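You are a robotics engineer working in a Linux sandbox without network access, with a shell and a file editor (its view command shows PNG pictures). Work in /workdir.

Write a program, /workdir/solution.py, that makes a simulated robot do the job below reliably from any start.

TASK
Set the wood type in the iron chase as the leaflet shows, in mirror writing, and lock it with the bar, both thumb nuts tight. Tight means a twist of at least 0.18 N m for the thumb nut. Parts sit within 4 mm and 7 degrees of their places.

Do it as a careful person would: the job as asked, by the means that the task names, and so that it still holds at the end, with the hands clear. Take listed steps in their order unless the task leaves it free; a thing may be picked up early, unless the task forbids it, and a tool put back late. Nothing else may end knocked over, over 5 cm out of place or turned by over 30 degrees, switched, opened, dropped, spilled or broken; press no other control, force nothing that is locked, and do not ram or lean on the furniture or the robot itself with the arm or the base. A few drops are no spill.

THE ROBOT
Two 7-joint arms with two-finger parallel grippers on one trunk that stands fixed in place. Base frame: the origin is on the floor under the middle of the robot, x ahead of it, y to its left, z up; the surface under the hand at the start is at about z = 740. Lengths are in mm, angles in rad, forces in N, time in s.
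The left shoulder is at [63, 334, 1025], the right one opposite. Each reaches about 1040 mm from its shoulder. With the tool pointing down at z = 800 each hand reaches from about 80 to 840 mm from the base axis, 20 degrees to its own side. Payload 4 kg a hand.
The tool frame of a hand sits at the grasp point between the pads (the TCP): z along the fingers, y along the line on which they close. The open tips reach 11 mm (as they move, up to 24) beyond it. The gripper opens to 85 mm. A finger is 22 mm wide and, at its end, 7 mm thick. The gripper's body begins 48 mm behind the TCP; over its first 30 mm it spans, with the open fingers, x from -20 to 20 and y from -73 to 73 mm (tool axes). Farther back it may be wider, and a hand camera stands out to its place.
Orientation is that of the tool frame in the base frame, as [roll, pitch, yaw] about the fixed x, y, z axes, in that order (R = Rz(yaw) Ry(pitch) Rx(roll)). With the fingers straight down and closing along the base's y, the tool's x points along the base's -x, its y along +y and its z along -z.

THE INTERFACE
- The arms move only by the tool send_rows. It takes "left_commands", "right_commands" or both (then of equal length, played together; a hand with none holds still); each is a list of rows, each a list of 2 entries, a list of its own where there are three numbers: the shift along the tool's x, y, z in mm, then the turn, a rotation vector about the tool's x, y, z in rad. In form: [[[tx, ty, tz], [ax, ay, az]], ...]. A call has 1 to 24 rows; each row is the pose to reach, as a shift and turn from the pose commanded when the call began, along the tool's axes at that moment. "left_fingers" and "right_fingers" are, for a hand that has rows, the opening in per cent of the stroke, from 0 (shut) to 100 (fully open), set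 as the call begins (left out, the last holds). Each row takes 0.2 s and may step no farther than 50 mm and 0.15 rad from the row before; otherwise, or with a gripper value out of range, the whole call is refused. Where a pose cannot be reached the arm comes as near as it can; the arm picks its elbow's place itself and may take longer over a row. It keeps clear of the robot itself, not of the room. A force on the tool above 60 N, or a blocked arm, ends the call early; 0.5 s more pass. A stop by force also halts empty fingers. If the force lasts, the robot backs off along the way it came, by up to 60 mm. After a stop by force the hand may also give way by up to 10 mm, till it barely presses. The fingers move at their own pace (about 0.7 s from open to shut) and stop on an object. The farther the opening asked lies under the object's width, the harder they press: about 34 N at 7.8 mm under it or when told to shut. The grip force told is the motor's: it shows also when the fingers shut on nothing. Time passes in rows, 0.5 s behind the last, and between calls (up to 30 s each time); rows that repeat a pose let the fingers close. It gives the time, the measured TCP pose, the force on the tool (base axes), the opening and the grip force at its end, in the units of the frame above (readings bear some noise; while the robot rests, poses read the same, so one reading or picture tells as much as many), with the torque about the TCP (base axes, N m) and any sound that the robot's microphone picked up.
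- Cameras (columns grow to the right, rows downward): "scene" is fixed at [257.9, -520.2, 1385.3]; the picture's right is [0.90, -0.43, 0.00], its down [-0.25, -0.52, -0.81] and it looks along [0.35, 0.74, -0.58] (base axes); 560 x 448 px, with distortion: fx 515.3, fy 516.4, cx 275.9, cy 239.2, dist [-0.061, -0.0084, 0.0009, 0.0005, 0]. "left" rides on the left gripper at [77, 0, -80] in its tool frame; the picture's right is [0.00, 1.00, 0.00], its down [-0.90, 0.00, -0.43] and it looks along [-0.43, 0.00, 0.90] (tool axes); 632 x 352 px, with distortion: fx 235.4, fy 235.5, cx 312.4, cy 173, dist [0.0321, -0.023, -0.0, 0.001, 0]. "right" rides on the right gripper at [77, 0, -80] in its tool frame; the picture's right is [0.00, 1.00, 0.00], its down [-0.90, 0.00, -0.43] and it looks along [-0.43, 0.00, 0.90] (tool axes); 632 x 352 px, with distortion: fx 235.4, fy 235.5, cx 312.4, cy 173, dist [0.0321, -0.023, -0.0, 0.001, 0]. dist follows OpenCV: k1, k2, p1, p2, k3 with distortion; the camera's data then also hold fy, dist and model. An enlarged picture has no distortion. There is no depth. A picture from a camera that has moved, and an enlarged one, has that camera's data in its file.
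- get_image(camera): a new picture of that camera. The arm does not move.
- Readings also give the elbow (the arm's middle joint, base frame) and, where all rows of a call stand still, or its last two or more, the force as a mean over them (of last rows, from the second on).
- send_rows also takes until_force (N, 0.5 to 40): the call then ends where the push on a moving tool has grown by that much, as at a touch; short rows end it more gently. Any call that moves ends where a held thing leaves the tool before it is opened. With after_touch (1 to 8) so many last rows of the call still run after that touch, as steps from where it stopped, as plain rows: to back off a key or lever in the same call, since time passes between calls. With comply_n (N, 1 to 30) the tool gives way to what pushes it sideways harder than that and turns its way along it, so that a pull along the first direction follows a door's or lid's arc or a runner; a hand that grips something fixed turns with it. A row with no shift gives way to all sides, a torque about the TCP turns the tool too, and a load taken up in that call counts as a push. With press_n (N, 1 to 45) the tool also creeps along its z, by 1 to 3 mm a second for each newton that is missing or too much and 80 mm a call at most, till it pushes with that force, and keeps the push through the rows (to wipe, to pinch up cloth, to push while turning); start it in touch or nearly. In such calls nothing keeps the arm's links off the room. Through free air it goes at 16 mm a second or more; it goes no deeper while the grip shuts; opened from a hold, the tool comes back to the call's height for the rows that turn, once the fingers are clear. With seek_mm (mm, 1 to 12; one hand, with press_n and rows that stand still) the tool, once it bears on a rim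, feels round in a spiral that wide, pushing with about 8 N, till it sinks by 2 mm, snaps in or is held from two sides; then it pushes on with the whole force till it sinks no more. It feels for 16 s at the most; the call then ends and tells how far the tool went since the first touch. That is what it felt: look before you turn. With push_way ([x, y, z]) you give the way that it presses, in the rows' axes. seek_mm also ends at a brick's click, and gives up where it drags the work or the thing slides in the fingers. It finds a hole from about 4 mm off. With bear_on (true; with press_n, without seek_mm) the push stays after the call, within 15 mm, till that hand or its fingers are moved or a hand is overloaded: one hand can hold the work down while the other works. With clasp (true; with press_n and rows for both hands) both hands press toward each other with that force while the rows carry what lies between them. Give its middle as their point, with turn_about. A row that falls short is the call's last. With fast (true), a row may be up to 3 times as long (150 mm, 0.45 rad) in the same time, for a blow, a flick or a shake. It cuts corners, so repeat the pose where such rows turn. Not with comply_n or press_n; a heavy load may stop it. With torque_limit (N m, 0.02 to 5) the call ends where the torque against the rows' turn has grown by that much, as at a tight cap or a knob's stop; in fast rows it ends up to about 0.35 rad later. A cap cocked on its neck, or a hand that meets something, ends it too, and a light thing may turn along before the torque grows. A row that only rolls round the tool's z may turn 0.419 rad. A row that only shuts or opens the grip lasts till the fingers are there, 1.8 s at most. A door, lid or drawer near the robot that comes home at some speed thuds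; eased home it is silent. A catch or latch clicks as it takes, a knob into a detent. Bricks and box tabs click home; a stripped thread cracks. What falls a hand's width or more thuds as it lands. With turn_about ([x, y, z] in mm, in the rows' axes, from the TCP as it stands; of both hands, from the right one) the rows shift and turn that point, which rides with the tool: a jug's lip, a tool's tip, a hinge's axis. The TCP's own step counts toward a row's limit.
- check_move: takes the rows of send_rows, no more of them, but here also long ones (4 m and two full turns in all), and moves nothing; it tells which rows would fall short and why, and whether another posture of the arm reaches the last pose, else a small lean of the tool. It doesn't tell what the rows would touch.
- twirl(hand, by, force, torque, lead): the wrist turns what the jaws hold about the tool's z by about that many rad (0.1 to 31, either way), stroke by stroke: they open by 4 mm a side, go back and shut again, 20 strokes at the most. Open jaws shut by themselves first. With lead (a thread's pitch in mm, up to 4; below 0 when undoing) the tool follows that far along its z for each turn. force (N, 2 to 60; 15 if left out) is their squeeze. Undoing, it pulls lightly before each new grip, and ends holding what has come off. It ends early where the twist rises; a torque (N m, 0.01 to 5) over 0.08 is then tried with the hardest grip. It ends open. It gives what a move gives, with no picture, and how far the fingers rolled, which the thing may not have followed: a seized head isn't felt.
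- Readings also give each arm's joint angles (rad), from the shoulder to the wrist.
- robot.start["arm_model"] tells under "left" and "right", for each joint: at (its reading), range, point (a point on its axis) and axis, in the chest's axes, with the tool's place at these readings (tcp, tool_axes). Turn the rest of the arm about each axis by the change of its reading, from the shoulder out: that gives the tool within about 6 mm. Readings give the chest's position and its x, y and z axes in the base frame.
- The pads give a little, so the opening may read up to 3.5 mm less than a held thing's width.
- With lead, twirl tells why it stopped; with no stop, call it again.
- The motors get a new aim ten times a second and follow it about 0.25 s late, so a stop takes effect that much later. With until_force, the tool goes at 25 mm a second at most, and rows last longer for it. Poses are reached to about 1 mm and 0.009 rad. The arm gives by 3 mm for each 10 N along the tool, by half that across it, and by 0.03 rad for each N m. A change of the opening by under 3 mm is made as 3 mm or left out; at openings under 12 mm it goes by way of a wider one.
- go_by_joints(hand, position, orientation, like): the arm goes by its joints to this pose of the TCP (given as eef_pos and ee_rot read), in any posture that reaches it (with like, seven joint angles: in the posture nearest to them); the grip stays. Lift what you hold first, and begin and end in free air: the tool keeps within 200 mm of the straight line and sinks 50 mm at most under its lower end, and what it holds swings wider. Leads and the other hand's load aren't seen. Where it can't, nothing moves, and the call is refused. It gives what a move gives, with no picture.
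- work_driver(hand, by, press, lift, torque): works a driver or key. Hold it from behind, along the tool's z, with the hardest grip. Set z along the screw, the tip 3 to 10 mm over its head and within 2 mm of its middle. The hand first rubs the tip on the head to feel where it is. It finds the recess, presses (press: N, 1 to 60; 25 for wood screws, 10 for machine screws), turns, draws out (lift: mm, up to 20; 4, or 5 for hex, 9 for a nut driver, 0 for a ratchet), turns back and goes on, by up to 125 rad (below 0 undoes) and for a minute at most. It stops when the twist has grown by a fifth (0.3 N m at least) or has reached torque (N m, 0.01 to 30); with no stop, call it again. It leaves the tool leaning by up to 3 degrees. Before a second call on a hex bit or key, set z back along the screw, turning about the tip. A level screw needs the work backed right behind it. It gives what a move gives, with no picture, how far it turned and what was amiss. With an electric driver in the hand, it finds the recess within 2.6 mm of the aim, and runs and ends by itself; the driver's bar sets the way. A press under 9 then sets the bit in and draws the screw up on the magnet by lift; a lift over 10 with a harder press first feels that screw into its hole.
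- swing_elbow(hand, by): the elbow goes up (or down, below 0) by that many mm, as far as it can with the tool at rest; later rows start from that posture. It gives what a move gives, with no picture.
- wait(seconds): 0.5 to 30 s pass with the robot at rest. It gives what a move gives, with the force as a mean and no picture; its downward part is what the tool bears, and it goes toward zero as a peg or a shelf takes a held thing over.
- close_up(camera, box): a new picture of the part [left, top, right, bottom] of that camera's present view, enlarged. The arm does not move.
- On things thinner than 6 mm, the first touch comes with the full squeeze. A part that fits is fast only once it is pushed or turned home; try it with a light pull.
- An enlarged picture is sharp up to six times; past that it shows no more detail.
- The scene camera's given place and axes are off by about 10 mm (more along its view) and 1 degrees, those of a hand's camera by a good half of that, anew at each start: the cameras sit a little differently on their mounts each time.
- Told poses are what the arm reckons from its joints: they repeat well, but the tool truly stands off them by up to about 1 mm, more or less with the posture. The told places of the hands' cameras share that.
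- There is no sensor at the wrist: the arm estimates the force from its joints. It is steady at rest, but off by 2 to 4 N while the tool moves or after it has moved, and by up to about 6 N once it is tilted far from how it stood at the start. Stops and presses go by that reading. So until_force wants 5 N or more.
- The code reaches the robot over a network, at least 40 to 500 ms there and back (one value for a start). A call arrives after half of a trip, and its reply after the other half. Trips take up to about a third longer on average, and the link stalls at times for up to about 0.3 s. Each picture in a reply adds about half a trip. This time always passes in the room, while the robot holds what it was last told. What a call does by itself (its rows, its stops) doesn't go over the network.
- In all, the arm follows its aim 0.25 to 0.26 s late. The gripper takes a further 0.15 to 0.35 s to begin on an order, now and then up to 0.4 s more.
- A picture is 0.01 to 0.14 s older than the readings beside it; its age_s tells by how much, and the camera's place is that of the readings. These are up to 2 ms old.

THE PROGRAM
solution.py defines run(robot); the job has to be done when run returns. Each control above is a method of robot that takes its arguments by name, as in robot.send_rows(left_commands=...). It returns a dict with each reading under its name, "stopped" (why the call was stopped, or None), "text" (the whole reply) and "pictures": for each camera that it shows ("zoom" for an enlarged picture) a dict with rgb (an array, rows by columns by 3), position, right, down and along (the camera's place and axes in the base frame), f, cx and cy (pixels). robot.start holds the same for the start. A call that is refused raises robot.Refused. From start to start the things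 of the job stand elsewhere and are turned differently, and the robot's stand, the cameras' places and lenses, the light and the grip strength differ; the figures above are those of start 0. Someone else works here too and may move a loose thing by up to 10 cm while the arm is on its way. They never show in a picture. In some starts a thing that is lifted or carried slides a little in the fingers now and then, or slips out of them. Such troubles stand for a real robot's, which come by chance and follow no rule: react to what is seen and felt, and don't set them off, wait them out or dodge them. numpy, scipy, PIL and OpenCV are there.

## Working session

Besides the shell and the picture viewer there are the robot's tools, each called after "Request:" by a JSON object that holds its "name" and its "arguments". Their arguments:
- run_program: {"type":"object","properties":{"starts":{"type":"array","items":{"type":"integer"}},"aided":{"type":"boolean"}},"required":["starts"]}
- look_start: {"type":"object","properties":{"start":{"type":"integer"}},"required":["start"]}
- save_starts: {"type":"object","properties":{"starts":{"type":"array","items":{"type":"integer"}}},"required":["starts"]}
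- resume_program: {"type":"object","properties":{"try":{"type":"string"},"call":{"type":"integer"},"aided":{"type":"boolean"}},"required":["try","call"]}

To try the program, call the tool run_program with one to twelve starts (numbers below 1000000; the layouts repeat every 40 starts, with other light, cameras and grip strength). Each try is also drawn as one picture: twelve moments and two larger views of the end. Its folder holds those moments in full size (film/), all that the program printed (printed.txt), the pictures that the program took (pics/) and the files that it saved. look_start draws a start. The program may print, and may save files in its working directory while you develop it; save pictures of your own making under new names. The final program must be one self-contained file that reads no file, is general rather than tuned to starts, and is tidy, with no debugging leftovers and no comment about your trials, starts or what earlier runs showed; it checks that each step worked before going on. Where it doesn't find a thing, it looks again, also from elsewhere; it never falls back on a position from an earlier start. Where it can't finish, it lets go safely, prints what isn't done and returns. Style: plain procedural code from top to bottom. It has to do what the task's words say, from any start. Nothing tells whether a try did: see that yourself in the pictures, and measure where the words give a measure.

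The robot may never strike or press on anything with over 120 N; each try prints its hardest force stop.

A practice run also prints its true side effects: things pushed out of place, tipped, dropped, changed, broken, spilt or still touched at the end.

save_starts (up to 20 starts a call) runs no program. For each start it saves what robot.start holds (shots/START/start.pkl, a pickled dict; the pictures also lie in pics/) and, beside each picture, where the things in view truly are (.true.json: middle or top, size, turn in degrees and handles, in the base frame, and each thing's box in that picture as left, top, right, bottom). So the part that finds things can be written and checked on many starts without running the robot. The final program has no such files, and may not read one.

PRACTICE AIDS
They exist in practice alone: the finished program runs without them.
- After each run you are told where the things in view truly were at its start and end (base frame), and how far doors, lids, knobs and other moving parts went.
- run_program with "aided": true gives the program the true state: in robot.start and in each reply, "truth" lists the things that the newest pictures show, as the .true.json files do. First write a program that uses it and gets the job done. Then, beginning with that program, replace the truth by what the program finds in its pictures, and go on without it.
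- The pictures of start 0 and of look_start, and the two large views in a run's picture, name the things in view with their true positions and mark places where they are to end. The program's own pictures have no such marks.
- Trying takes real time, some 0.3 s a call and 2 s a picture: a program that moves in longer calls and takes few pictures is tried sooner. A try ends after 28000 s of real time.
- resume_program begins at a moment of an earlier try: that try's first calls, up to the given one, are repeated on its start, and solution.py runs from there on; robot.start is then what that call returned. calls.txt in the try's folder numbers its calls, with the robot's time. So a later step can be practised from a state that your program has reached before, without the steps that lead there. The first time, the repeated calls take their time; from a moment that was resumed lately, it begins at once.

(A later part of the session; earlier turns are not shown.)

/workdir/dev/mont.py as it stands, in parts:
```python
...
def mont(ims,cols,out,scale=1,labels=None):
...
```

```bash
cd /workdir; cat dev/p3.py dev/p4.py
```

```text
# ---------------------------------------------------------------- shapes of the parts
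#
# The chase's frame lies in the middle of its top, as in the leaflet's view from above:
# x runs along the slots, away from the studs, and y points to the upper line.
# Every other part has its frame in the middle of its body, z up when it lies right.

TABLE = 740.0
BOARD = np.array([300.0, 440.0, 9.0])
CHASE = np.array([168.0, 168.0, 18.0])
SLOT_LENGTH, SLOT_WIDTH, SLOT_DEPTH, SLOT_Y = 136.0, 27.1, 9.3, 24.0
STUDS = np.array([[-55.5, 68.0, 11.0], [-55.5, -68.0, 11.0]])
BLOCK_LENGTH, BLOCK_HEIGHT, RELIEF = 26.0, 21.4, 1.6
NUT_RADIUS, NUT_HEIGHT, BORE = 13.0, 16.0, 3.35
PLATE, HANDLE, TONGUE = np.array([162.0, 24, 5]), np.array([42.0, 12, 14.5]), np.array([25.0, 24, 8.5])

# The two lines, each from the closed end of its slot toward the bar.
LINES = {SLOT_Y: ["T", "H", "A", "N", "K"], -SLOT_Y: ["red leaf", "Y", "O", "U", "green leaf"]}
WIDTH = {"T": 20, "H": 22, "A": 24, "N": 23, "K": 21,
         "red leaf": 23.5, "Y": 22, "O": 20.5, "U": 20.5, "green leaf": 23.5}


def mirrored(half):
    return half + [(-x, y) for x, y in half[::-1] if x]


def half_turned(half):
    return half + [(-x, -y) for x, y in half]


def rectangle(size, x=0.0, y=0.0):
    return [(x + i * size[0] / 2, y + j * size[1] / 2) for i, j in ((1, -1), (1, 1), (-1, 1), (-1, -1))]


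def circle(radius, x=0.0, count=12):
    return [(x + radius * np.cos(a), radius * np.sin(a)) for a in np.arange(count) * 2 * np.pi / count]


# Outlines of the raised faces, anticlockwise; holes run the other way.
LEAF = [mirrored([(0.4, -10.8), (0.5, -6.7), (6.8, -7.1), (6.1, -4.7), (10.0, -0.9), (8.9, 0.1), (9.6, 3.6),
                  (6.8, 2.8), (5.9, 4.0), (3.4, 2.0), (4.0, 7.2), (2.2, 6.8), (0, 10.7)])]
GLYPHS = {
    "T": [mirrored([(1.6, -10.4), (1.6, 7.2), (7.9, 7.2), (7.9, 10.4)])],
    "H": [mirrored([(5.7, -1.6), (5.7, -10.4), (8.9, -10.4), (8.9, 10.4), (5.7, 10.4), (5.7, 1.6)])],
    "A": [mirrored([(5.0, -5.5), (7.2, -10.4), (9.9, -10.4), (9.9, -8.4), (1.9, 10.4)]),
          [(0, 6.4), (3.7, -2.3), (-3.7, -2.3)]],
    "N": [half_turned([(-6.2, -10.4), (6.2, 5.2), (6.2, -10.4), (9.4, -10.4), (9.4, 10.4)])],
    "K": [[(5.2, -10.4), (8.4, -10.4), (8.4, 10.4), (5.2, 10.4), (5.2, 1.2), (-4.3, 10.4), (-8.4, 10.4),
           (-0.4, 1.9), (-8.4, -10.4), (-4.8, -10.4), (2.3, -0.8), (5.2, -3.5)]],
    "Y": [mirrored([(1.6, -10.4), (1.6, -1.2), (8.9, 9.1), (8.9, 10.4), (5.8, 10.4), (0, 2.3)])],
    "O": [mirrored([(0, -10.5), (3.6, -9.9), (5.9, -8.5), (7.6, -6), (8.2, -3.3), (8.2, 3.3), (7.6, 6),
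                    (5.9, 8.5), (3.6, 9.9), (0, 10.5)]),
          mirrored([(0, 7.2), (2.4, 6.8), (4.4, 4.9), (5, 2.8), (5, -2.8), (4.4, -4.9), (2.4, -6.8), (0, -7.2)])],
    "U": [mirrored([(0, -10.5), (3.7, -9.9), (6.1, -8.3), (7.7, -5.9), (8.2, -3), (8.2, 10.4), (5, 10.4),
                    (5, -2.6), (4.3, -4.9), (2.4, -6.6), (0, -7.1)])],
    "red leaf": LEAF, "green leaf": LEAF}

# When an edge shows: by whether its face and its wall look toward the camera (no/no, no/yes, yes/no, yes/yes).
CORNER, RIM, FOOT, SKYLINE, FLAT = range(5)
SHOWS = np.array([[0, 1, 1, 1], [0, 0, 1, 0], [0, 0, 0, 1], [0, 1, 1, 0], [0, 0, 1, 1]], bool)


def ring(polygon, z, face, rule, spacing, sign=0):
    """Edge samples round a level polygon. A row is: point, tangent, face normal, wall normal, rule, sign.

    The sign is 1 where the picture gets brighter along the wall's normal, -1 where darker, 0 if unknown.
    """
    corners = np.c_[np.array(polygon, float), np.full(len(polygon), z)]
    rows = []
    for a, b in zip(corners, np.roll(corners, -1, axis=0)):
        count, tangent = int(np.linalg.norm(b - a) / spacing + 0.5), unit(b - a)
        rows += [np.r_[a + (b - a) * (i + 0.5) / count, tangent, face, np.cross(tangent, Z), rule, sign]
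                 for i in range(count)]
    return np.reshape(rows, (-1, 14))


def relief(polygon, low, high, spacing, sign):
    """The outline of a dark raised shape: its rim where the wall is hidden, else the wall's foot."""
    return np.vstack([ring(polygon, high, Z, RIM, spacing, sign), ring(polygon, low, Z, FOOT, spacing, sign)])


def prism(polygon, low, high, spacing, upright=CORNER):
    corners = np.c_[np.array(polygon, float), np.zeros(len(polygon))]
    walls = np.cross(unit(np.roll(corners, -1, axis=0) - corners), Z)
    count = int((high - low) / spacing + 0.5)
    posts = [np.r_[corner + Z * (low + (high - low) * (i + 0.5) / count), Z, walls[k - 1], walls[k], upright, 0]
             for k, corner in enumerate(corners) for i in range(count)]
    return np.vstack([ring(polygon, high, Z, CORNER, spacing), ring(polygon, low, -Z, CORNER, spacing)] + posts)


def block_edges(name):
    top = BLOCK_HEIGHT / 2
    body = prism(rectangle((WIDTH.get(name, 22), BLOCK_LENGTH)), -top, top, 3)
    return np.vstack([body] + [relief(outline, top, top + RELIEF, 2.5, 1) for outline in GLYPHS.get(name, [])])


def nut_edges():
    top, bore = NUT_HEIGHT / 2, circle(BORE)[::-1]
    return np.vstack([prism(circle(NUT_RADIUS, count=24), -top, top, 3, SKYLINE),
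                      ring(bore, top, Z, FLAT, 1.7), ring(bore, -top, -Z, FLAT, 1.7)])


def bar_edges():
    top = PLATE[2] / 2
    plate = prism(rectangle(PLATE), -top, top, 4)
    plate = plate[(abs(plate[:, 0]) < PLATE[0] / 2 - 3) | (abs(plate[:, 1]) < PLATE[1] / 2 - 3)]
    holes = [ring(circle(BORE, y)[::-1], top, Z, FLAT, 1.7) for y in STUDS[:, 1]]
    return np.vstack([plate, ring(rectangle(HANDLE), top + HANDLE[2], Z, CORNER, 4)] + holes)


def chase_edges():
    body = relief(rectangle(CHASE), -CHASE[2], 0, 7, 1)
    body = body[abs(body[:, :2]).min(axis=1) < CHASE[0] / 2 - 8]
    slots = [relief(rectangle((SLOT_LENGTH, SLOT_WIDTH), 0, y)[::-1], -SLOT_DEPTH, 0, 5, 1) for y in LINES]
    return np.vstack([body] + slots)


EDGES = {name: block_edges(name) for name in list(GLYPHS) + ["block"]}
EDGES.update(nut=nut_edges(), bar=bar_edges(), chase=chase_edges())


# ---------------------------------------------------------------- pictures

def camera_pose(picture):
    pose = shift(picture["position"])
    pose[:3, :3] = Rotation.from_matrix(np.c_[picture["right"], picture["down"], picture["along"]]).as_matrix()
    return pose


def project(view, points):
    """Pixels of points given in the camera's frame."""
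    return points[..., :2] / np.maximum(points[..., 2:], 1) * view.focus + view.centre


def sample(image, pixels):
    return cv2.remap(image, pixels.astype(np.float32), None, cv2.INTER_LINEAR, borderValue=[np.nan] * 3)


def take_view(cell, hand, point, zoom):
    """An enlarged picture from a hand's camera, round a point."""
    wide = cell.robot.start["pictures"][hand]
    size = np.array(wide["rgb"].shape[1::-1])
    ray = apply(inverse(tool_pose(cell, hand) @ cell.mount[hand]), point)
    half = size / zoom / 2
    middle = np.clip(ray[:2] / ray[2] * wide["f"] + [wide["cx"], wide["cy"]], half, size - half)
    picture = cell.robot.close_up(camera=hand, box=np.r_[middle - half, middle + half].tolist())["pictures"]["zoom"]
    tool = camera_pose(picture) @ inverse(cell.told_mount[hand])
    return Record(image=cv2.GaussianBlur(picture["rgb"].astype(np.float32), (0, 0), 0.7), focus=picture["f"],
                  centre=np.array([picture["cx"], picture["cy"]]), tool=tool, camera=tool @ cell.mount[hand])


def flatten(view, plane, half, scale):
    """The view drawn on the x-y plane of a pose: columns follow its x, rows its y."""
    axes = [np.arange(-reach, reach + scale / 2, scale) for reach in half]
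    grid = np.dstack(np.meshgrid(*axes) + (np.zeros((len(axes[1]), len(axes[0]))),))
    image, shrink = view.image, scale * view.focus / abs(view.camera[2, 3] - plane[2, 3])
    if shrink > 1.5:
        image = cv2.GaussianBlur(image, (0, 0), 0.4 * shrink)
    return sample(image, project(view, apply(inverse(view.camera) @ plane, grid)))


def blueness(image):
    return (image[..., 2] - image[..., 0]) / (image[..., 2] + image[..., 0] + 10)


# ---------------------------------------------------------------- fitting shapes to edges

def visible_edges(edges, view, pose):
    """The samples that face the camera, with their pixels and normals in the picture. The pose is in the camera's frame."""
    toward = unit(inverse(pose)[:3, 3] - edges[:, :3])
    face, wall = (toward * edges[:, 6:9]).sum(axis=1), (toward * edges[:, 9:12]).sum(axis=1)
    end_on = abs((toward * edges[:, 3:6]).sum(axis=1)) > 0.97
    edges = edges[SHOWS[edges[:, 12].astype(int), 2 * (face > 0) + (wall > 0)] & ~end_on]
    pixels = project(view, apply(pose, edges[:, :3]))
    tangent = unit(project(view, apply(pose, edges[:, :3] + edges[:, 3:6])) - pixels)
    return edges, pixels, np.c_[-tangent[:, 1], tangent[:, 0]]


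def find_edges(edges, view, pose, reach):
    """Where the picture shows each sample's edge, within reach mm of where the pose puts it."""
    edges, pixels, normals = visible_edges(edges, view, pose)
    if not len(edges):
        return None
    mm = apply(pose, edges[:, :3])[:, 2] / view.focus
    steps = np.linspace(-1, 1, 2 * int(np.clip(reach / mm.mean(), 3, 60)) + 1)
    stride = steps[1] - steps[0]
    offsets = np.r_[-1 - 2 * stride, -1 - stride, steps, 1 + stride, 1 + 2 * stride] * (reach / mm)[:, None]
    profile = np.log(sample(view.image, pixels[:, None] + normals[:, None] * offsets[..., None]) + 25)
    change = profile[:, 2:] - profile[:, :-2]
    inside = np.isfinite(change).all(axis=(1, 2))
    change = np.nan_to_num(change)
    strength = np.linalg.norm(change, axis=2) * (change.sum(axis=2) * edges[:, 13:] >= 0)
    peak = (strength[:, 1:-1] >= strength[:, :-2]) & (strength[:, 1:-1] > strength[:, 2:])
    merit = np.minimum(strength[:, 1:-1], 0.35 + 0.1 * strength[:, 1:-1]) * peak * (1 - 0.6 * steps ** 2)
    best, each = merit.argmax(axis=1) + 1, np.arange(len(edges))
    before, at, after = strength[each, best - 1], strength[each, best], strength[each, best + 1]
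    fine = np.clip(0.5 * (before - after) / np.minimum(before - 2 * at + after, -1e-6), -0.5, 0.5)
    offset = (steps[best - 1] + fine * stride) * reach
    weight = np.clip((at - 0.03) / 0.15, 0, 1) * (merit.max(axis=1) > 0)
    return Record(points=edges[inside, :3], normals=normals[inside], mm=mm[inside], offset=offset[inside],
                  pixels=(pixels + normals * (offset / mm)[:, None])[inside], weight=weight[inside])


def fit_edges(edges, views, place, spread, reaches):
    """Find the values for which place(values, view), a pose in the camera's frame, fits the views.

    spread tells how far each value may be from nought. Gives the values and the share of edges that match.
    """
    spread = np.array(spread, float)
    values, free = np.zeros(len(spread)), np.flatnonzero(spread)
    for reach in reaches:
        found = [(view, find_edges(edges, view, place(values, view), reach)) for view in views]
        found = [(view, seen) for view, seen in found if seen is not None and len(seen.points)]
        if not found:
            return values, 0.0

        def misses(trial):
            return np.concatenate([((project(view, apply(place(trial, view), seen.points)) - seen.pixels)
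                                    * seen.normals).sum(axis=1) * seen.mm for view, seen in found])

        weight, miss = np.concatenate([seen.weight for _, seen in found]), misses(values)
        slopes = np.array([(misses(values + 0.01 * np.eye(len(values))[i]) - miss) / 0.01 for i in free]).T
        step, prior = np.zeros(len(free)), spread[free] ** -2
        for scale in np.array([0.6, 0.35, 0.2, 0.2]) * reach:
            trust = weight / (1 + ((miss + slopes @ step) / scale) ** 2) ** 2 / (2 * scale) ** 2
            step = -np.linalg.solve(slopes.T * trust @ slopes + np.diag(prior),
                                    slopes.T * trust @ miss + prior * values[free])
        values[free] += step
    return values, float(np.mean(weight * np.exp(-((miss + slopes @ step) / 0.45) ** 2)))


def fit_pose(name, views, pose, spread, reaches):
    """Refine the pose of a part. The spread is for shifts and turns along the base's axes."""
    def moved(values):
        return shift(pose[:3, 3]) @ nudge(values) @ shift(-pose[:3, 3]) @ pose

    values, match = fit_edges(EDGES[name], views, lambda v, view: inverse(view.camera) @ moved(v), spread, reaches)
    return moved(values), match


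def spot_chase(view, near):
    """The chase's rough pose: a dark square with two light slots. Its ends may be swapped."""
    flat = flatten(view, shift(near), (260, 260), 2.5).max(axis=2)
    flat = np.log(np.nan_to_num(flat, nan=np.nanmedian(flat)) + 25)
    grid = np.dstack(np.meshgrid(*[np.arange(-42, 43) * 2.5] * 2))
    best = (-1.0, None)
    for yaw in np.arange(0, np.pi, 3 * DEG):
        x, y = abs(grid @ turn(Z * yaw)[:2, :2]).transpose(2, 0, 1)
        slots = (x < SLOT_LENGTH / 2) & (abs(y - SLOT_Y) < SLOT_WIDTH / 2)
        pattern = cv2.GaussianBlur((slots + 0.7 * (np.maximum(x, y) > CHASE[0] / 2)).astype(np.float32), (0, 0), 1)
        _, score, _, corner = cv2.minMaxLoc(cv2.matchTemplate(flat, pattern, cv2.TM_CCOEFF_NORMED))
        if score > best[0]:
            best = (score, flat_pose(near + np.r_[(np.array(corner) + 42) * 2.5 - 260, 0], yaw))
    return best[1] if best[0] > 0.5 else None


def with_lettering_below(views, chase):
    """Of the chase's two ways round, the one with its name and the studs where they belong."""
    def marks(pose):
        patches = [flatten(view, pose @ shift([x, y, 0]), half, 1).max(axis=2) for view in views
                   for x, y, half in ((20, -66, (38, 5)), (-55.5, 68, (7, 7)), (-55.5, -68, (7, 7)))]
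        return np.mean([np.std(np.log(patch + 25)) for patch in patches if np.isfinite(patch).all()] or [0])

    return max((chase, chase @ turn(Z * np.pi)), key=marks)


def fit_mount(cell, hand, views, chase, reaches, height_spread=4.0):
    """Fit the camera's place on the hand and the chase's pose to views from several sides."""
    def mount(values):
        return cell.mount[hand] @ nudge(values[:6])

    def place(values, view):
        return inverse(view.tool @ mount(values)) @ chase @ nudge(values[6:])

    spread = [8, 8, 8, 0.6, 0.6, 0.6, 20, 20, height_spread, 0.1, 0.1, 3]
    values, match = fit_edges(EDGES["chase"], views, place, spread, reaches)
    cell.mount[hand] = mount(values)
    for view in views:
        view.camera = view.tool @ cell.mount[hand]
    return chase @ nudge(values[6:]), match
```

```bash
cd /workdir; cat dev/dbg.py dev/collect.py dev/mont.py
```

```text
import pickle, time as _time
np.set_printoptions(precision=2,suppress=True,linewidth=200)
def down(p,yaw=0,pitch=0): return flat_pose(p,yaw*DEG)@FINGERS_DOWN@turn(Y*pitch*DEG)
def rep(c,tag,h='left',T=None):
    r=c.reading;M=tool_pose(c,h)
    e='' if T is None else np.round(np.r_[M[:3,3]-T[:3,3],rotation_vector(M@inverse(T))*1000],1)
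    print(tag,r['time'],r[h+'_eef_pos'],e,'F',r[h+'_wrist_force'],'M',r[h+'_moment'],'w',r[h+'_gripper_width'],r[h+'_finger_force'],r['stopped'] or '',[l for l in r['text'].split('\n') if l.split(':')[0] not in r or 'sound' in l])
def tr(c,name):
    r=c.robot.get_image(camera='scene');t=r['truth'];t=t['things'] if isinstance(t,dict) else t
    return [x for x in t if name in x['name']]
def mkcell(robot):
    c=Record(robot=robot,reading=robot.start);c.aim={h:tool_pose(c,h) for h in SHOULDER};return c
def sighting(cell,hand,eye,roll,lean):
    az=heading(eye-SHOULDER[hand])
    for l in np.arange(lean,41*DEG,5*DEG):
        tool=turn(np.cross(direction(az),Z)*l)@turn(Z*(az+np.pi+roll))@FINGERS_DOWN
        tool=shift(eye-apply(tool,cell.mount[hand][:3,3]))@tool
        if reachable(hand,tool) and tool[2,3]>840:return tool
def goto(c,h,T):
    follow(c,h,sweep(c,h,c.aim[h],T))
    if abs(c.reading[h+'_joint angles'][2])>0.35 or np.linalg.norm(tool_pose(c,h)[:3,3]-T[:3,3])>3:
        print('reset',c.reading[h+'_joint angles'],np.linalg.norm(tool_pose(c,h)[:3,3]-T[:3,3]).round(1));reset_posture(c,h)
def pack(v):
    return dict(image=np.round(v.image).astype(np.uint8),focus=v.focus,centre=v.centre,tool=v.tool,camera=v.camera)
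def run(robot):
    t0=_time.time()
    c=mkcell(robot);P=robot.start['pictures']
    c.told_mount={h:inverse(tool_pose(c,h))@camera_pose(P[h]) for h in SHOULDER};c.mount=dict(c.told_mount)
    p=P['scene'];m=cv2.morphologyEx((blueness(p['rgb'].astype(np.float32))>0.22).astype(np.uint8),cv2.MORPH_OPEN,np.ones((3,3)))
    m&=p['rgb'][...,2]>1.15*p['rgb'][...,1]
    v,u=np.nonzero(m);C=camera_pose(p);r=np.c_[(u-p['cx'])/p['f'],(v-p['cy'])/p['f'],np.ones(len(u))]@C[:3,:3].T
    Q=C[:3,3]+r*((749-C[2,3])/r[:,2:]);B=np.percentile(Q,[3,97],axis=0).mean(0)
    goto(c,'right',down([330,-430,1060],-200))
    h='left';near=np.r_[B[:2],767]
    goto(c,h,sighting(c,h,near+[20,0,330],0,15*DEG));v=take_view(c,h,near+[20,0,0],1.2)
    chase=spot_chase(v,near);views=[v]
    chase,m=fit_mount(c,h,views,chase,[10,6,3,2]);chase=with_lettering_below(views,chase)
    for roll in(-65,-135,65,135,0):
        X0=chase[:3,3];az=heading(X0-SHOULDER[h])
        eye=X0+direction(az+roll*DEG)*(80 if roll else 30)+[0,0,230]
        T=sighting(c,h,eye,roll*DEG,0 if roll else 25*DEG)
        if T is None:print('no pose',roll);continue
        goto(c,h,T);views.append(take_view(c,h,X0,1.5))
        chase,m=fit_mount(c,h,views,chase,[18,12,6,3,1.5,1]);
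    D=inverse(c.told_mount[h])@c.mount[h]
    print('board',B,'chase',chase[:3,3],round(heading(chase[:3,0])/DEG,2),rotation_vector(chase)[:2]*1000,'match',round(m,2),'mount',D[:3,3],rotation_vector(D)/DEG)
    out=dict(cal=[pack(v) for v in views],mount=c.mount[h],told=c.told_mount[h],chase=chase,over=[],close=[],board=B)
    things={}
    for i,dx in enumerate((-190,-20,130)):
        for dy in (-120,50,220)[::1 if i%2==0 else -1]:
            eye=np.r_[B[0]+dx,B[1]+dy,1060];T=sighting(c,h,eye,-heading(eye-SHOULDER[h]),12*DEG)
            if T is None:print('no pose',eye);continue
            goto(c,h,T);v=take_view(c,h,apply(T@c.mount[h],[0,-31,100]),1.75);out['over'].append(pack(v))
            t=robot.get_image(camera=h)['truth'];t=t['things'] if isinstance(t,dict) else t
            for x in t:things[x['name']+str(x['centre'])]=x
    out['things']=list(things.values())
    for t in sorted(things.values(),key=lambda t:t['centre'][1]):
        if not any(k in t['name'] for k in('block','thumb nut','locking')):continue
        X0=np.array(t['centre']);az=heading(X0-SHOULDER[h]);vs=[]
        for a,b in((0,0),(-70,80),(-70,-80)):
            T=sighting(c,h,X0+direction(az)*a+direction(az+np.pi/2)*b+[0,0,215],0,25*DEG if a==0 else 5*DEG)
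            if T is None:continue
            goto(c,h,T);vs.append(pack(take_view(c,h,X0,1.8 if 'bar' in t['name'] else 3.5)))
        out['close'].append((t,vs))
    pickle.dump(out,open('data.pkl','wb'));print('real',_time.time()-t0)
import sys
from PIL import Image, ImageDraw
def mont(ims,cols,out,scale=1,labels=None):
    ims=[Image.open(i) if isinstance(i,str) else (i if isinstance(i,Image.Image) else Image.fromarray(i)) for i in ims]
    if scale!=1: ims=[i.resize((int(i.width*scale),int(i.height*scale)),Image.LANCZOS) for i in ims]
    w=max(i.width for i in ims);h=max(i.height for i in ims)
    W=Image.new('RGB',(w*cols,h*((len(ims)+cols-1)//cols)))
    for k,i in enumerate(ims):
        W.paste(i,((k%cols)*w,(k//cols)*h))
        if labels: ImageDraw.Draw(W).text(((k%cols)*w+2,(k//cols)*h+2),str(labels[k]),fill=(255,255,0))
    W.save(out)
if __name__=='__main__':
    mont(sys.argv[3:],int(sys.argv[2]),sys.argv[1])
```

```bash
cd /workdir; cat > dev/look.py <<'E'
import pickle,sys,numpy as np
sys.path.insert(0,'dev')
from mont import mont
d=pickle.load(open(sys.argv[1],'rb'))
print([v['image'].shape for v in d['over']][:2],[v['focus'] for v in d['over']][:2])
mont([v['image'] for v in d['over']],3,'pics/over.png',0.8)
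ims=[];lab=[]
for t,vs in d['close']:
    for v in vs: ims.append(v['image']);lab.append(t['name'])
print(ims[0].shape)
mont(ims,6,'pics/close.png',0.45,lab)
mont([v['image'] for v in d['cal']],3,'pics/cal.png',0.8)
print(d['things'][0])
E
python3 dev/look.py runs/014_start6/data.pkl
```

```text
[(351, 632, 3), (351, 632, 3)] [413.1, 413.3]
(351, 632, 3)
{'name': 'iron chase', 'centre': [635.0, 60.0, 763.0], 'size': [168.0, 168.0, 29.0], 'yaw': -90.0, 'tilt': 0, 'foot_top_z': [749.0, 778.0]}
```

View /workdir/pics/over.png

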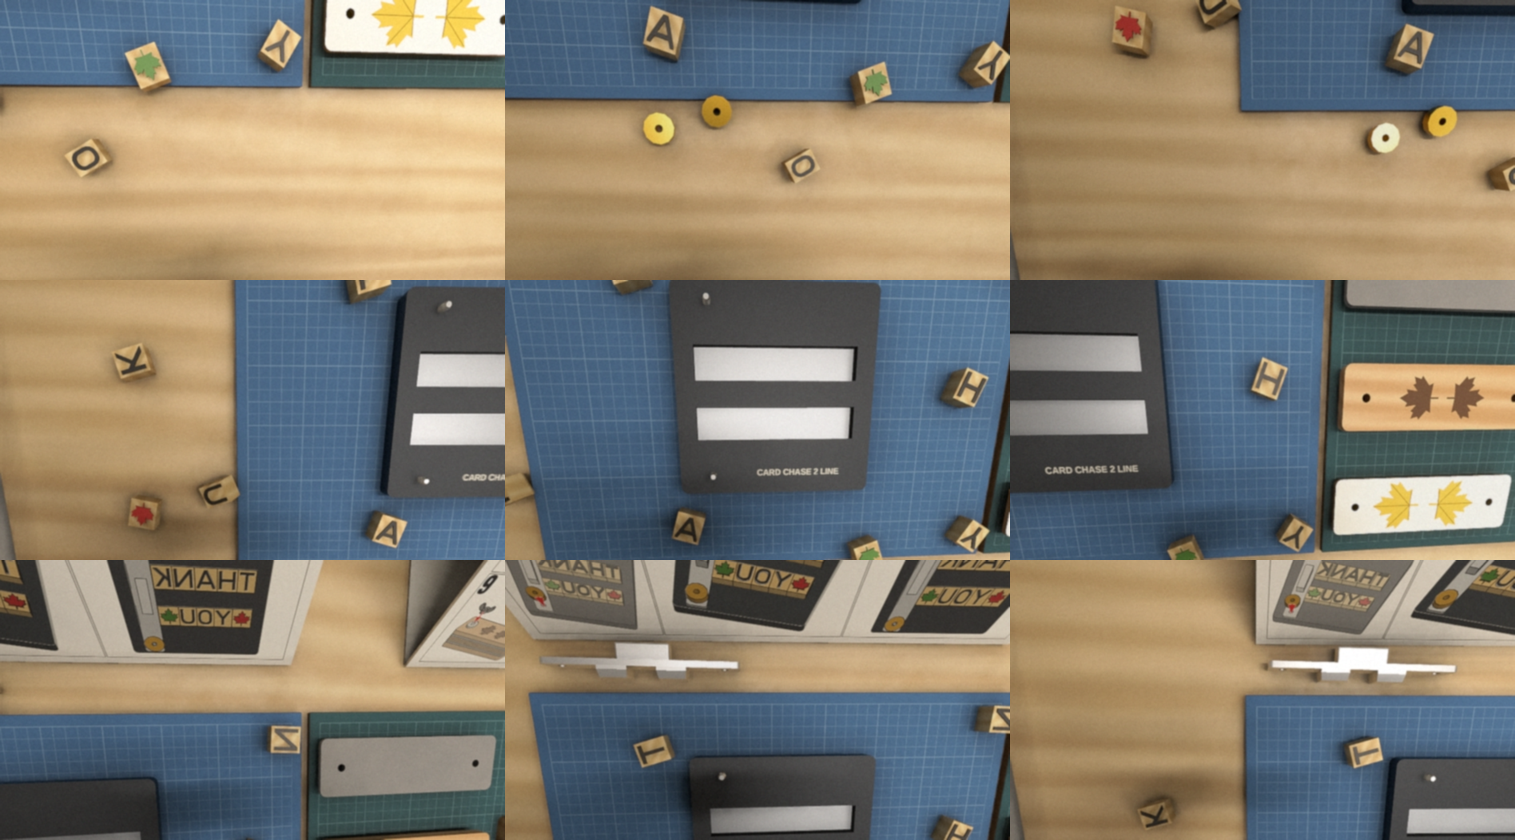

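View /workdir/pics/close.png

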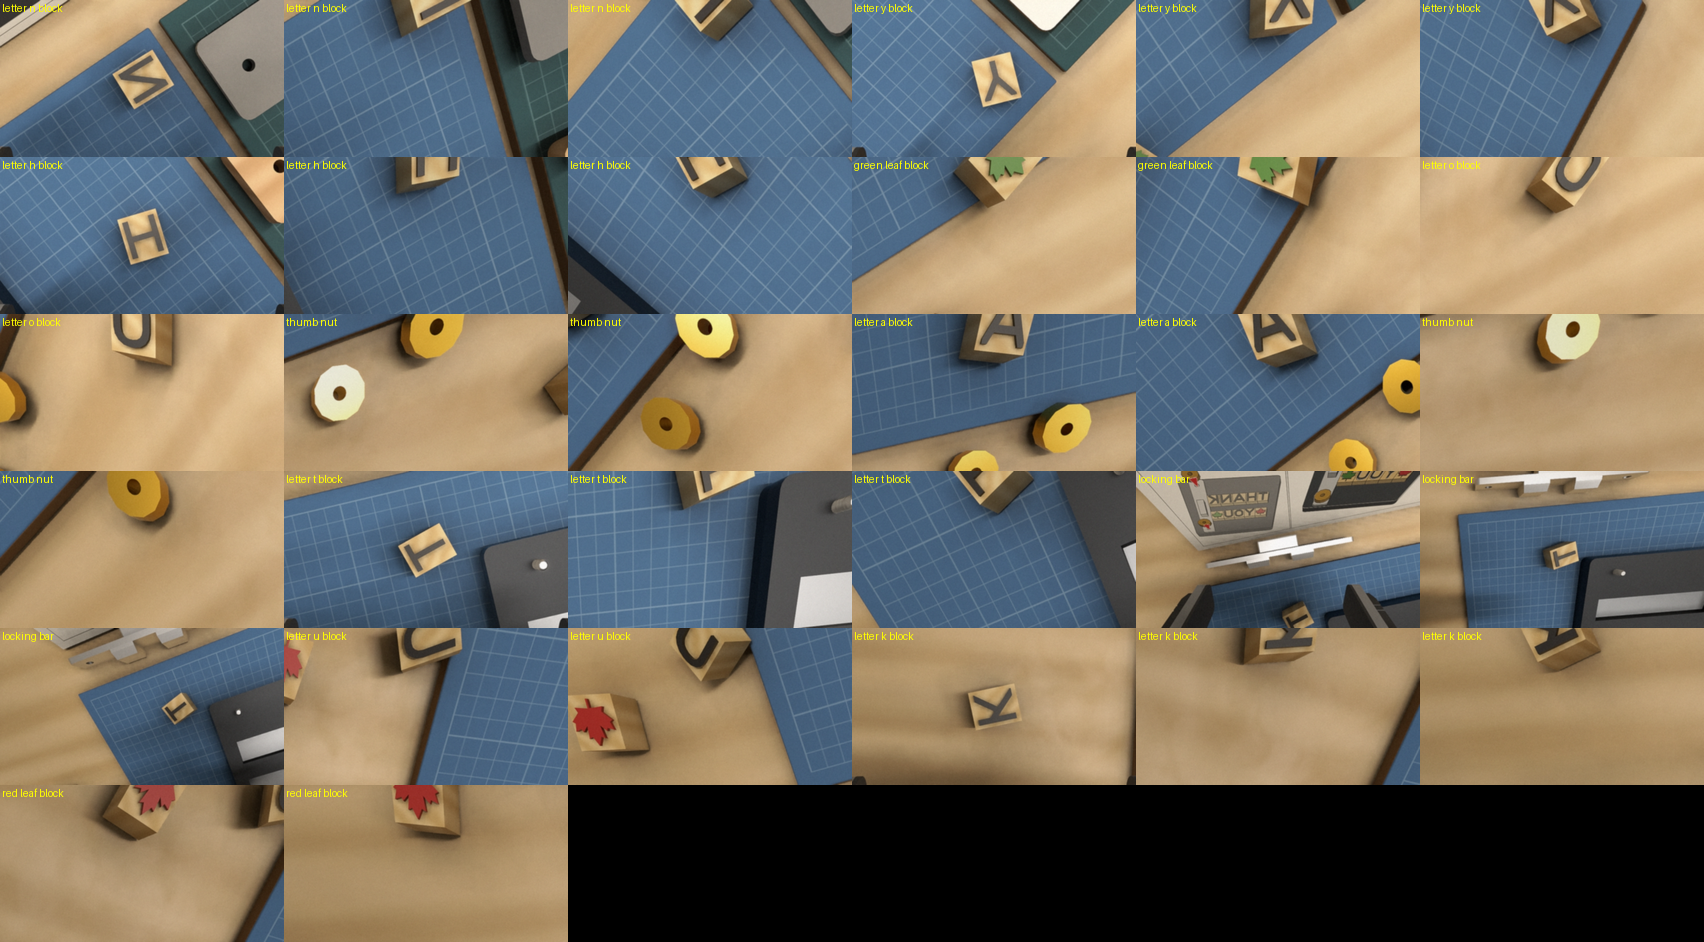

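```bash
cd /workdir; ls shots/0 shots/0/pics 2>/dev/null; python3 - <<'E'
import json,glob,numpy as np,collections
def load(s):
    out={}
    for f in glob.glob(f'shots/{s}/**/*.true.json',recursive=True):
        t=json.load(open(f));t=t['things'] if isinstance(t,dict) else t
        for x in t: out[x['name']+str(x['centre'])]=x
    return list(out.values())
names=collections.Counter()
for s in range(30):
    T=load(s)
    for t in T:names[t['name']]+=1
    o=[t for t in T if not any(k in t['name'] for k in('block','nut','locking'))]
    print(s,[(t['name'][:6],t['centre'],t['yaw']) for t in o if 'chase' in t['name'] or 'leaflet' in t['name']],[(t['name'].replace(' block','').replace('letter ',''),t['tilt'],[round(v) for v in t['centre']]) for t in T if t.get('tilt',0)>3 and t not in o])
print(names)
print([t for t in load(0) if not any(k in t['name'] for k in('block','nut','locking'))])
E
```

```text
shots/0:
pics
start.pkl

shots/0/pics:
000_left.json
000_left.png
000_left.true.json
000_right.json
000_right.png
000_right.true.json
000_scene.json
000_scene.png
000_scene.true.json
0 [('iron c', [633.0, 72.0, 763.0], -90.0)] []
1 [('iron c', [685.0, 160.0, 763.0], -90.0)] [('y', 90, [851, 165, 751])]
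2 [('iron c', [635.0, 60.0, 763.0], -90.0)] []
3 [('iron c', [635.0, 60.0, 763.0], -90.0)] [('a', 18, [676, 297, 756])]
4 [('iron c', [689.0, 94.0, 763.0], 176.0)] [('locking bar', 11, [483, -119, 760])]
5 [('iron c', [635.0, 60.0, 763.0], -90.0)] [('u', 90, [584, 313, 753])]
6 [('iron c', [635.0, 60.0, 763.0], -90.0)] [('u', 25, [555, 296, 756]), ('locking bar', 90, [800, 179, 752]), ('thumb nut', 11, [466, 102, 749])]
7 [('iron c', [635.0, 60.0, 763.0], -90.0)] [('y', 25, [785, -49, 757])]
8 [('iron c', [635.0, 60.0, 763.0], -90.0)] [('red leaf', 21, [743, 293, 757]), ('y', 90, [447, 57, 751]), ('green leaf', 90, [802, -37, 753]), ('locking bar', 11, [636, 288, 760])]
9 [('iron c', [635.0, 60.0, 763.0], -90.0)] [('a', 24, [789, 241, 756]), ('green leaf', 90, [803, 153, 752]), ('locking bar', 10, [455, -32, 760])]
10 [('iron c', [699.0, 61.0, 763.0], 100.0)] [('red leaf', 24, [458, 207, 756])]
11 [('iron c', [689.0, 63.0, 763.0], 14.0)] []
12 [('iron c', [609.0, 78.0, 763.0], 90.0)] [('t', 90, [803, 125, 750])]
13 [('iron c', [676.0, 65.0, 763.0], -176.0)] []
14 [('iron c', [635.0, 160.0, 763.0], -90.0)] [('n', 22, [463, 9, 757]), ('u', 31, [624, 393, 756])]
15 [('iron c', [702.0, 73.0, 763.0], 89.0)] []
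16 [('iron c', [635.0, 60.0, 763.0], -90.0)] [('a', 90, [445, 232, 753])]
17 [('iron c', [635.0, 60.0, 763.0], -90.0)] [('h', 90, [804, -37, 751]), ('n', 90, [445, -124, 751]), ('green leaf', 20, [789, 45, 756])]
18 [('iron c', [635.0, 60.0, 763.0], -90.0)] [('o', 90, [803, 228, 753])]
19 [('iron c', [635.0, 60.0, 763.0], -90.0)] [('n', 90, [796, -22, 751])]
20 [('iron c', [635.0, 60.0, 763.0], -90.0)] [('o', 19, [460, -45, 756]), ('u', 90, [798, 145, 750])]
21 [('iron c', [635.0, 60.0, 763.0], -90.0)] [('locking bar', 10, [456, 101, 760]), ('thumb nut', 90, [788, 88, 752])]
22 [('iron c', [635.0, 60.0, 763.0], -90.0)] []
23 [('iron c', [645.0, 81.0, 763.0], -88.0)] []
24 [('iron c', [635.0, 60.0, 763.0], -90.0)] [('locking bar', 8, [447, 186, 759])]
25 [('iron c', [635.0, 60.0, 763.0], -90.0)] [('y', 90, [798, -52, 751])]
26 [('iron c', [685.0, 60.0, 763.0], -90.0)] [('thumb nut', 65, [517, -124, 752])]
27 [('iron c', [635.0, 60.0, 763.0], -90.0)] [('red leaf', 26, [784, 248, 757]), ('thumb nut', 56, [784, 9, 751])]
28 [('iron c', [635.0, 60.0, 763.0], -90.0)] []
29 [('iron c', [712.0, 72.0, 763.0], -6.0)] []
Counter({'thumb nut': 60, 'iron chase': 30, 'letter t block': 30, 'letter h block': 30, 'letter a block': 30, 'letter n block': 30, 'letter k block': 30, 'red leaf block': 30, 'letter y block': 30, 'letter o block': 30, 'letter u block': 30, 'green leaf block': 30, 'locking bar': 30, 'yellow leaf blotter': 26, 'blue project board': 14, 'press lid': 12, 'steel washer': 6, 'felt pad': 2})
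[{'name': 'iron chase', 'centre': [633.0, 72.0, 763.0], 'size': [168.0, 168.0, 29.0], 'yaw': -90.0, 'tilt': 0, 'foot_top_z': [749.0, 778.0], 'box': [88, 162, 201, 239]}, {'name': 'blue project board', 'centre': [623.0, 72.0, 744.0], 'size': [440.0, 300.0, 9.0], 'yaw': -90.0, 'tilt': 0, 'foot_top_z': [740.0, 749.0], 'box': [10, 122, 266, 253]}, {'name': 'yellow leaf blotter', 'centre': [527.0, -263.0, 763.0], 'size': [180.0, 54.0, 5.0], 'yaw': -90.0, 'tilt': 0, 'foot_top_z': [761.0, 766.0], 'box': [-50, 141, 10, 169]}]
```

```bash
cd /workdir; python3 - <<'E'
import json,glob,numpy as np,collections,pickle,sys
sys.path.insert(0,'dev')
from mont import mont
from PIL import Image
def load(s):
    out={}
    for f in glob.glob(f'shots/{s}/**/*.true.json',recursive=True):
        t=json.load(open(f));t=t['things'] if isinstance(t,dict) else t
        for x in t: out[x['name']+str(x['centre'])]=x
    return list(out.values())
for s in range(30):
    print(s,[(t['name'][:4],t['centre'],t['yaw']) for t in load(s) if 'board' in t['name'] or 'blotter' in t['name']],end='; ')
for r in ('014_start6','014_start26'):
    d=pickle.load(open(f'runs/{r}/data.pkl','rb'))
    print('\n',d['board'],[t for t in d['things'] if not any(k in t['name'] for k in('block','nut','locking','chase'))])
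mont([f'shots/{s}/pics/000_scene.png' for s in (0,1,4,26,14,29)],3,'pics/m.png')
E
```

```text
0 [('blue', [623.0, 72.0, 744.0], -90.0), ('yell', [527.0, -263.0, 763.0], -90.0)]; 1 []; 2 [('blue', [625.0, 60.0, 744.0], -90.0), ('yell', [527.0, -263.0, 763.0], -90.0)]; 3 [('yell', [527.0, -263.0, 763.0], -90.0)]; 4 [('yell', [527.0, -263.0, 763.0], -90.0), ('blue', [625.0, 60.0, 744.0], -90.0)]; 5 [('yell', [527.0, -263.0, 763.0], -90.0), ('blue', [625.0, 60.0, 744.0], -90.0)]; 6 [('yell', [527.0, -263.0, 763.0], -90.0), ('blue', [625.0, 60.0, 744.0], -90.0)]; 7 [('yell', [527.0, -263.0, 763.0], -90.0)]; 8 [('yell', [527.0, -263.0, 763.0], -90.0)]; 9 []; 10 [('yell', [527.0, -263.0, 763.0], -90.0), ('blue', [625.0, 60.0, 744.0], -90.0)]; 11 [('blue', [625.0, 60.0, 744.0], -90.0), ('yell', [527.0, -263.0, 763.0], -90.0)]; 12 [('blue', [625.0, 60.0, 744.0], -90.0), ('yell', [527.0, -263.0, 763.0], -90.0)]; 13 []; 14 [('yell', [527.0, -163.0, 763.0], -90.0)]; 15 [('yell', [527.0, -263.0, 763.0], -90.0), ('blue', [625.0, 60.0, 744.0], -90.0)]; 16 [('yell', [527.0, -263.0, 763.0], -90.0)]; 17 []; 18 [('yell', [527.0, -263.0, 763.0], -90.0), ('blue', [625.0, 60.0, 744.0], -90.0)]; 19 [('blue', [625.0, 60.0, 744.0], -90.0), ('yell', [527.0, -263.0, 763.0], -90.0)]; 20 [('yell', [527.0, -263.0, 763.0], -90.0)]; 21 [('yell', [527.0, -263.0, 763.0], -90.0), ('blue', [625.0, 60.0, 744.0], -90.0)]; 22 [('yell', [527.0, -263.0, 763.0], -90.0)]; 23 [('yell', [527.0, -263.0, 763.0], -90.0)]; 24 [('yell', [527.0, -263.0, 763.0], -90.0)]; 25 [('yell', [527.0, -263.0, 763.0], -90.0)]; 26 [('yell', [577.0, -263.0, 763.0], -90.0), ('blue', [675.0, 60.0, 744.0], -90.0)]; 27 [('yell', [527.0, -263.0, 763.0], -90.0)]; 28 [('yell', [527.0, -263.0, 763.0], -90.0), ('blue', [625.0, 60.0, 744.0],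 -90.0)]; 29 [('yell', [527.0, -263.0, 763.0], -90.0)]; 
 [623.45414594  51.45309647 749.        ] [{'name': 'yellow leaf blotter', 'centre': [527.0, -263.0, 763.0], 'size': [180.0, 54.0, 5.0], 'yaw': -90.0, 'tilt': 0, 'foot_top_z': [761.0, 766.0]}, {'name': 'steel washer', 'centre': [530.0, -449.0, 760.0], 'size': [22.0, 22.0, 4.0], 'yaw': -90.0, 'tilt': 0, 'foot_top_z': [758.0, 762.0]}, {'name': 'blue project board', 'centre': [625.0, 60.0, 744.0], 'size': [440.0, 300.0, 9.0], 'yaw': -90.0, 'tilt': 0, 'foot_top_z': [740.0, 749.0]}, {'name': 'felt pad', 'centre': [723.0, -263.0, 764.0], 'size': [180.0, 54.0, 6.0], 'yaw': -90.0, 'tilt': 0, 'foot_top_z': [761.0, 767.0]}, {'name': 'type leaflet', 'centre': [914.0, 60.0, 873.0], 'size': [420.0, 193.0, 265.0], 'yaw': -90.0, 'tilt': 0, 'foot_top_z': [740.0, 1005.0]}]

 [664.58627255  62.42298492 749.        ] [{'name': 'yellow leaf blotter', 'centre': [577.0, -263.0, 763.0], 'size': [180.0, 54.0, 5.0], 'yaw': -90.0, 'tilt': 0, 'foot_top_z': [761.0, 766.0]}, {'name': 'blue project board', 'centre': [675.0, 60.0, 744.0], 'size': [440.0, 300.0, 9.0], 'yaw': -90.0, 'tilt': 0, 'foot_top_z': [740.0, 749.0]}, {'name': 'steel washer', 'centre': [580.0, -449.0, 760.0], 'size': [22.0, 22.0, 4.0], 'yaw': -90.0, 'tilt': 0, 'foot_top_z': [758.0, 762.0]}, {'name': 'felt pad', 'centre': [773.0, -263.0, 764.0], 'size': [180.0, 54.0, 6.0], 'yaw': -90.0, 'tilt': 0, 'foot_top_z': [761.0, 767.0]}, {'name': 'type leaflet', 'centre': [969.0, 69.0, 873.0], 'size': [420.0, 193.0, 265.0], 'yaw': -90.0, 'tilt': 0, 'foot_top_z': [740.0, 1005.0]}]
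```

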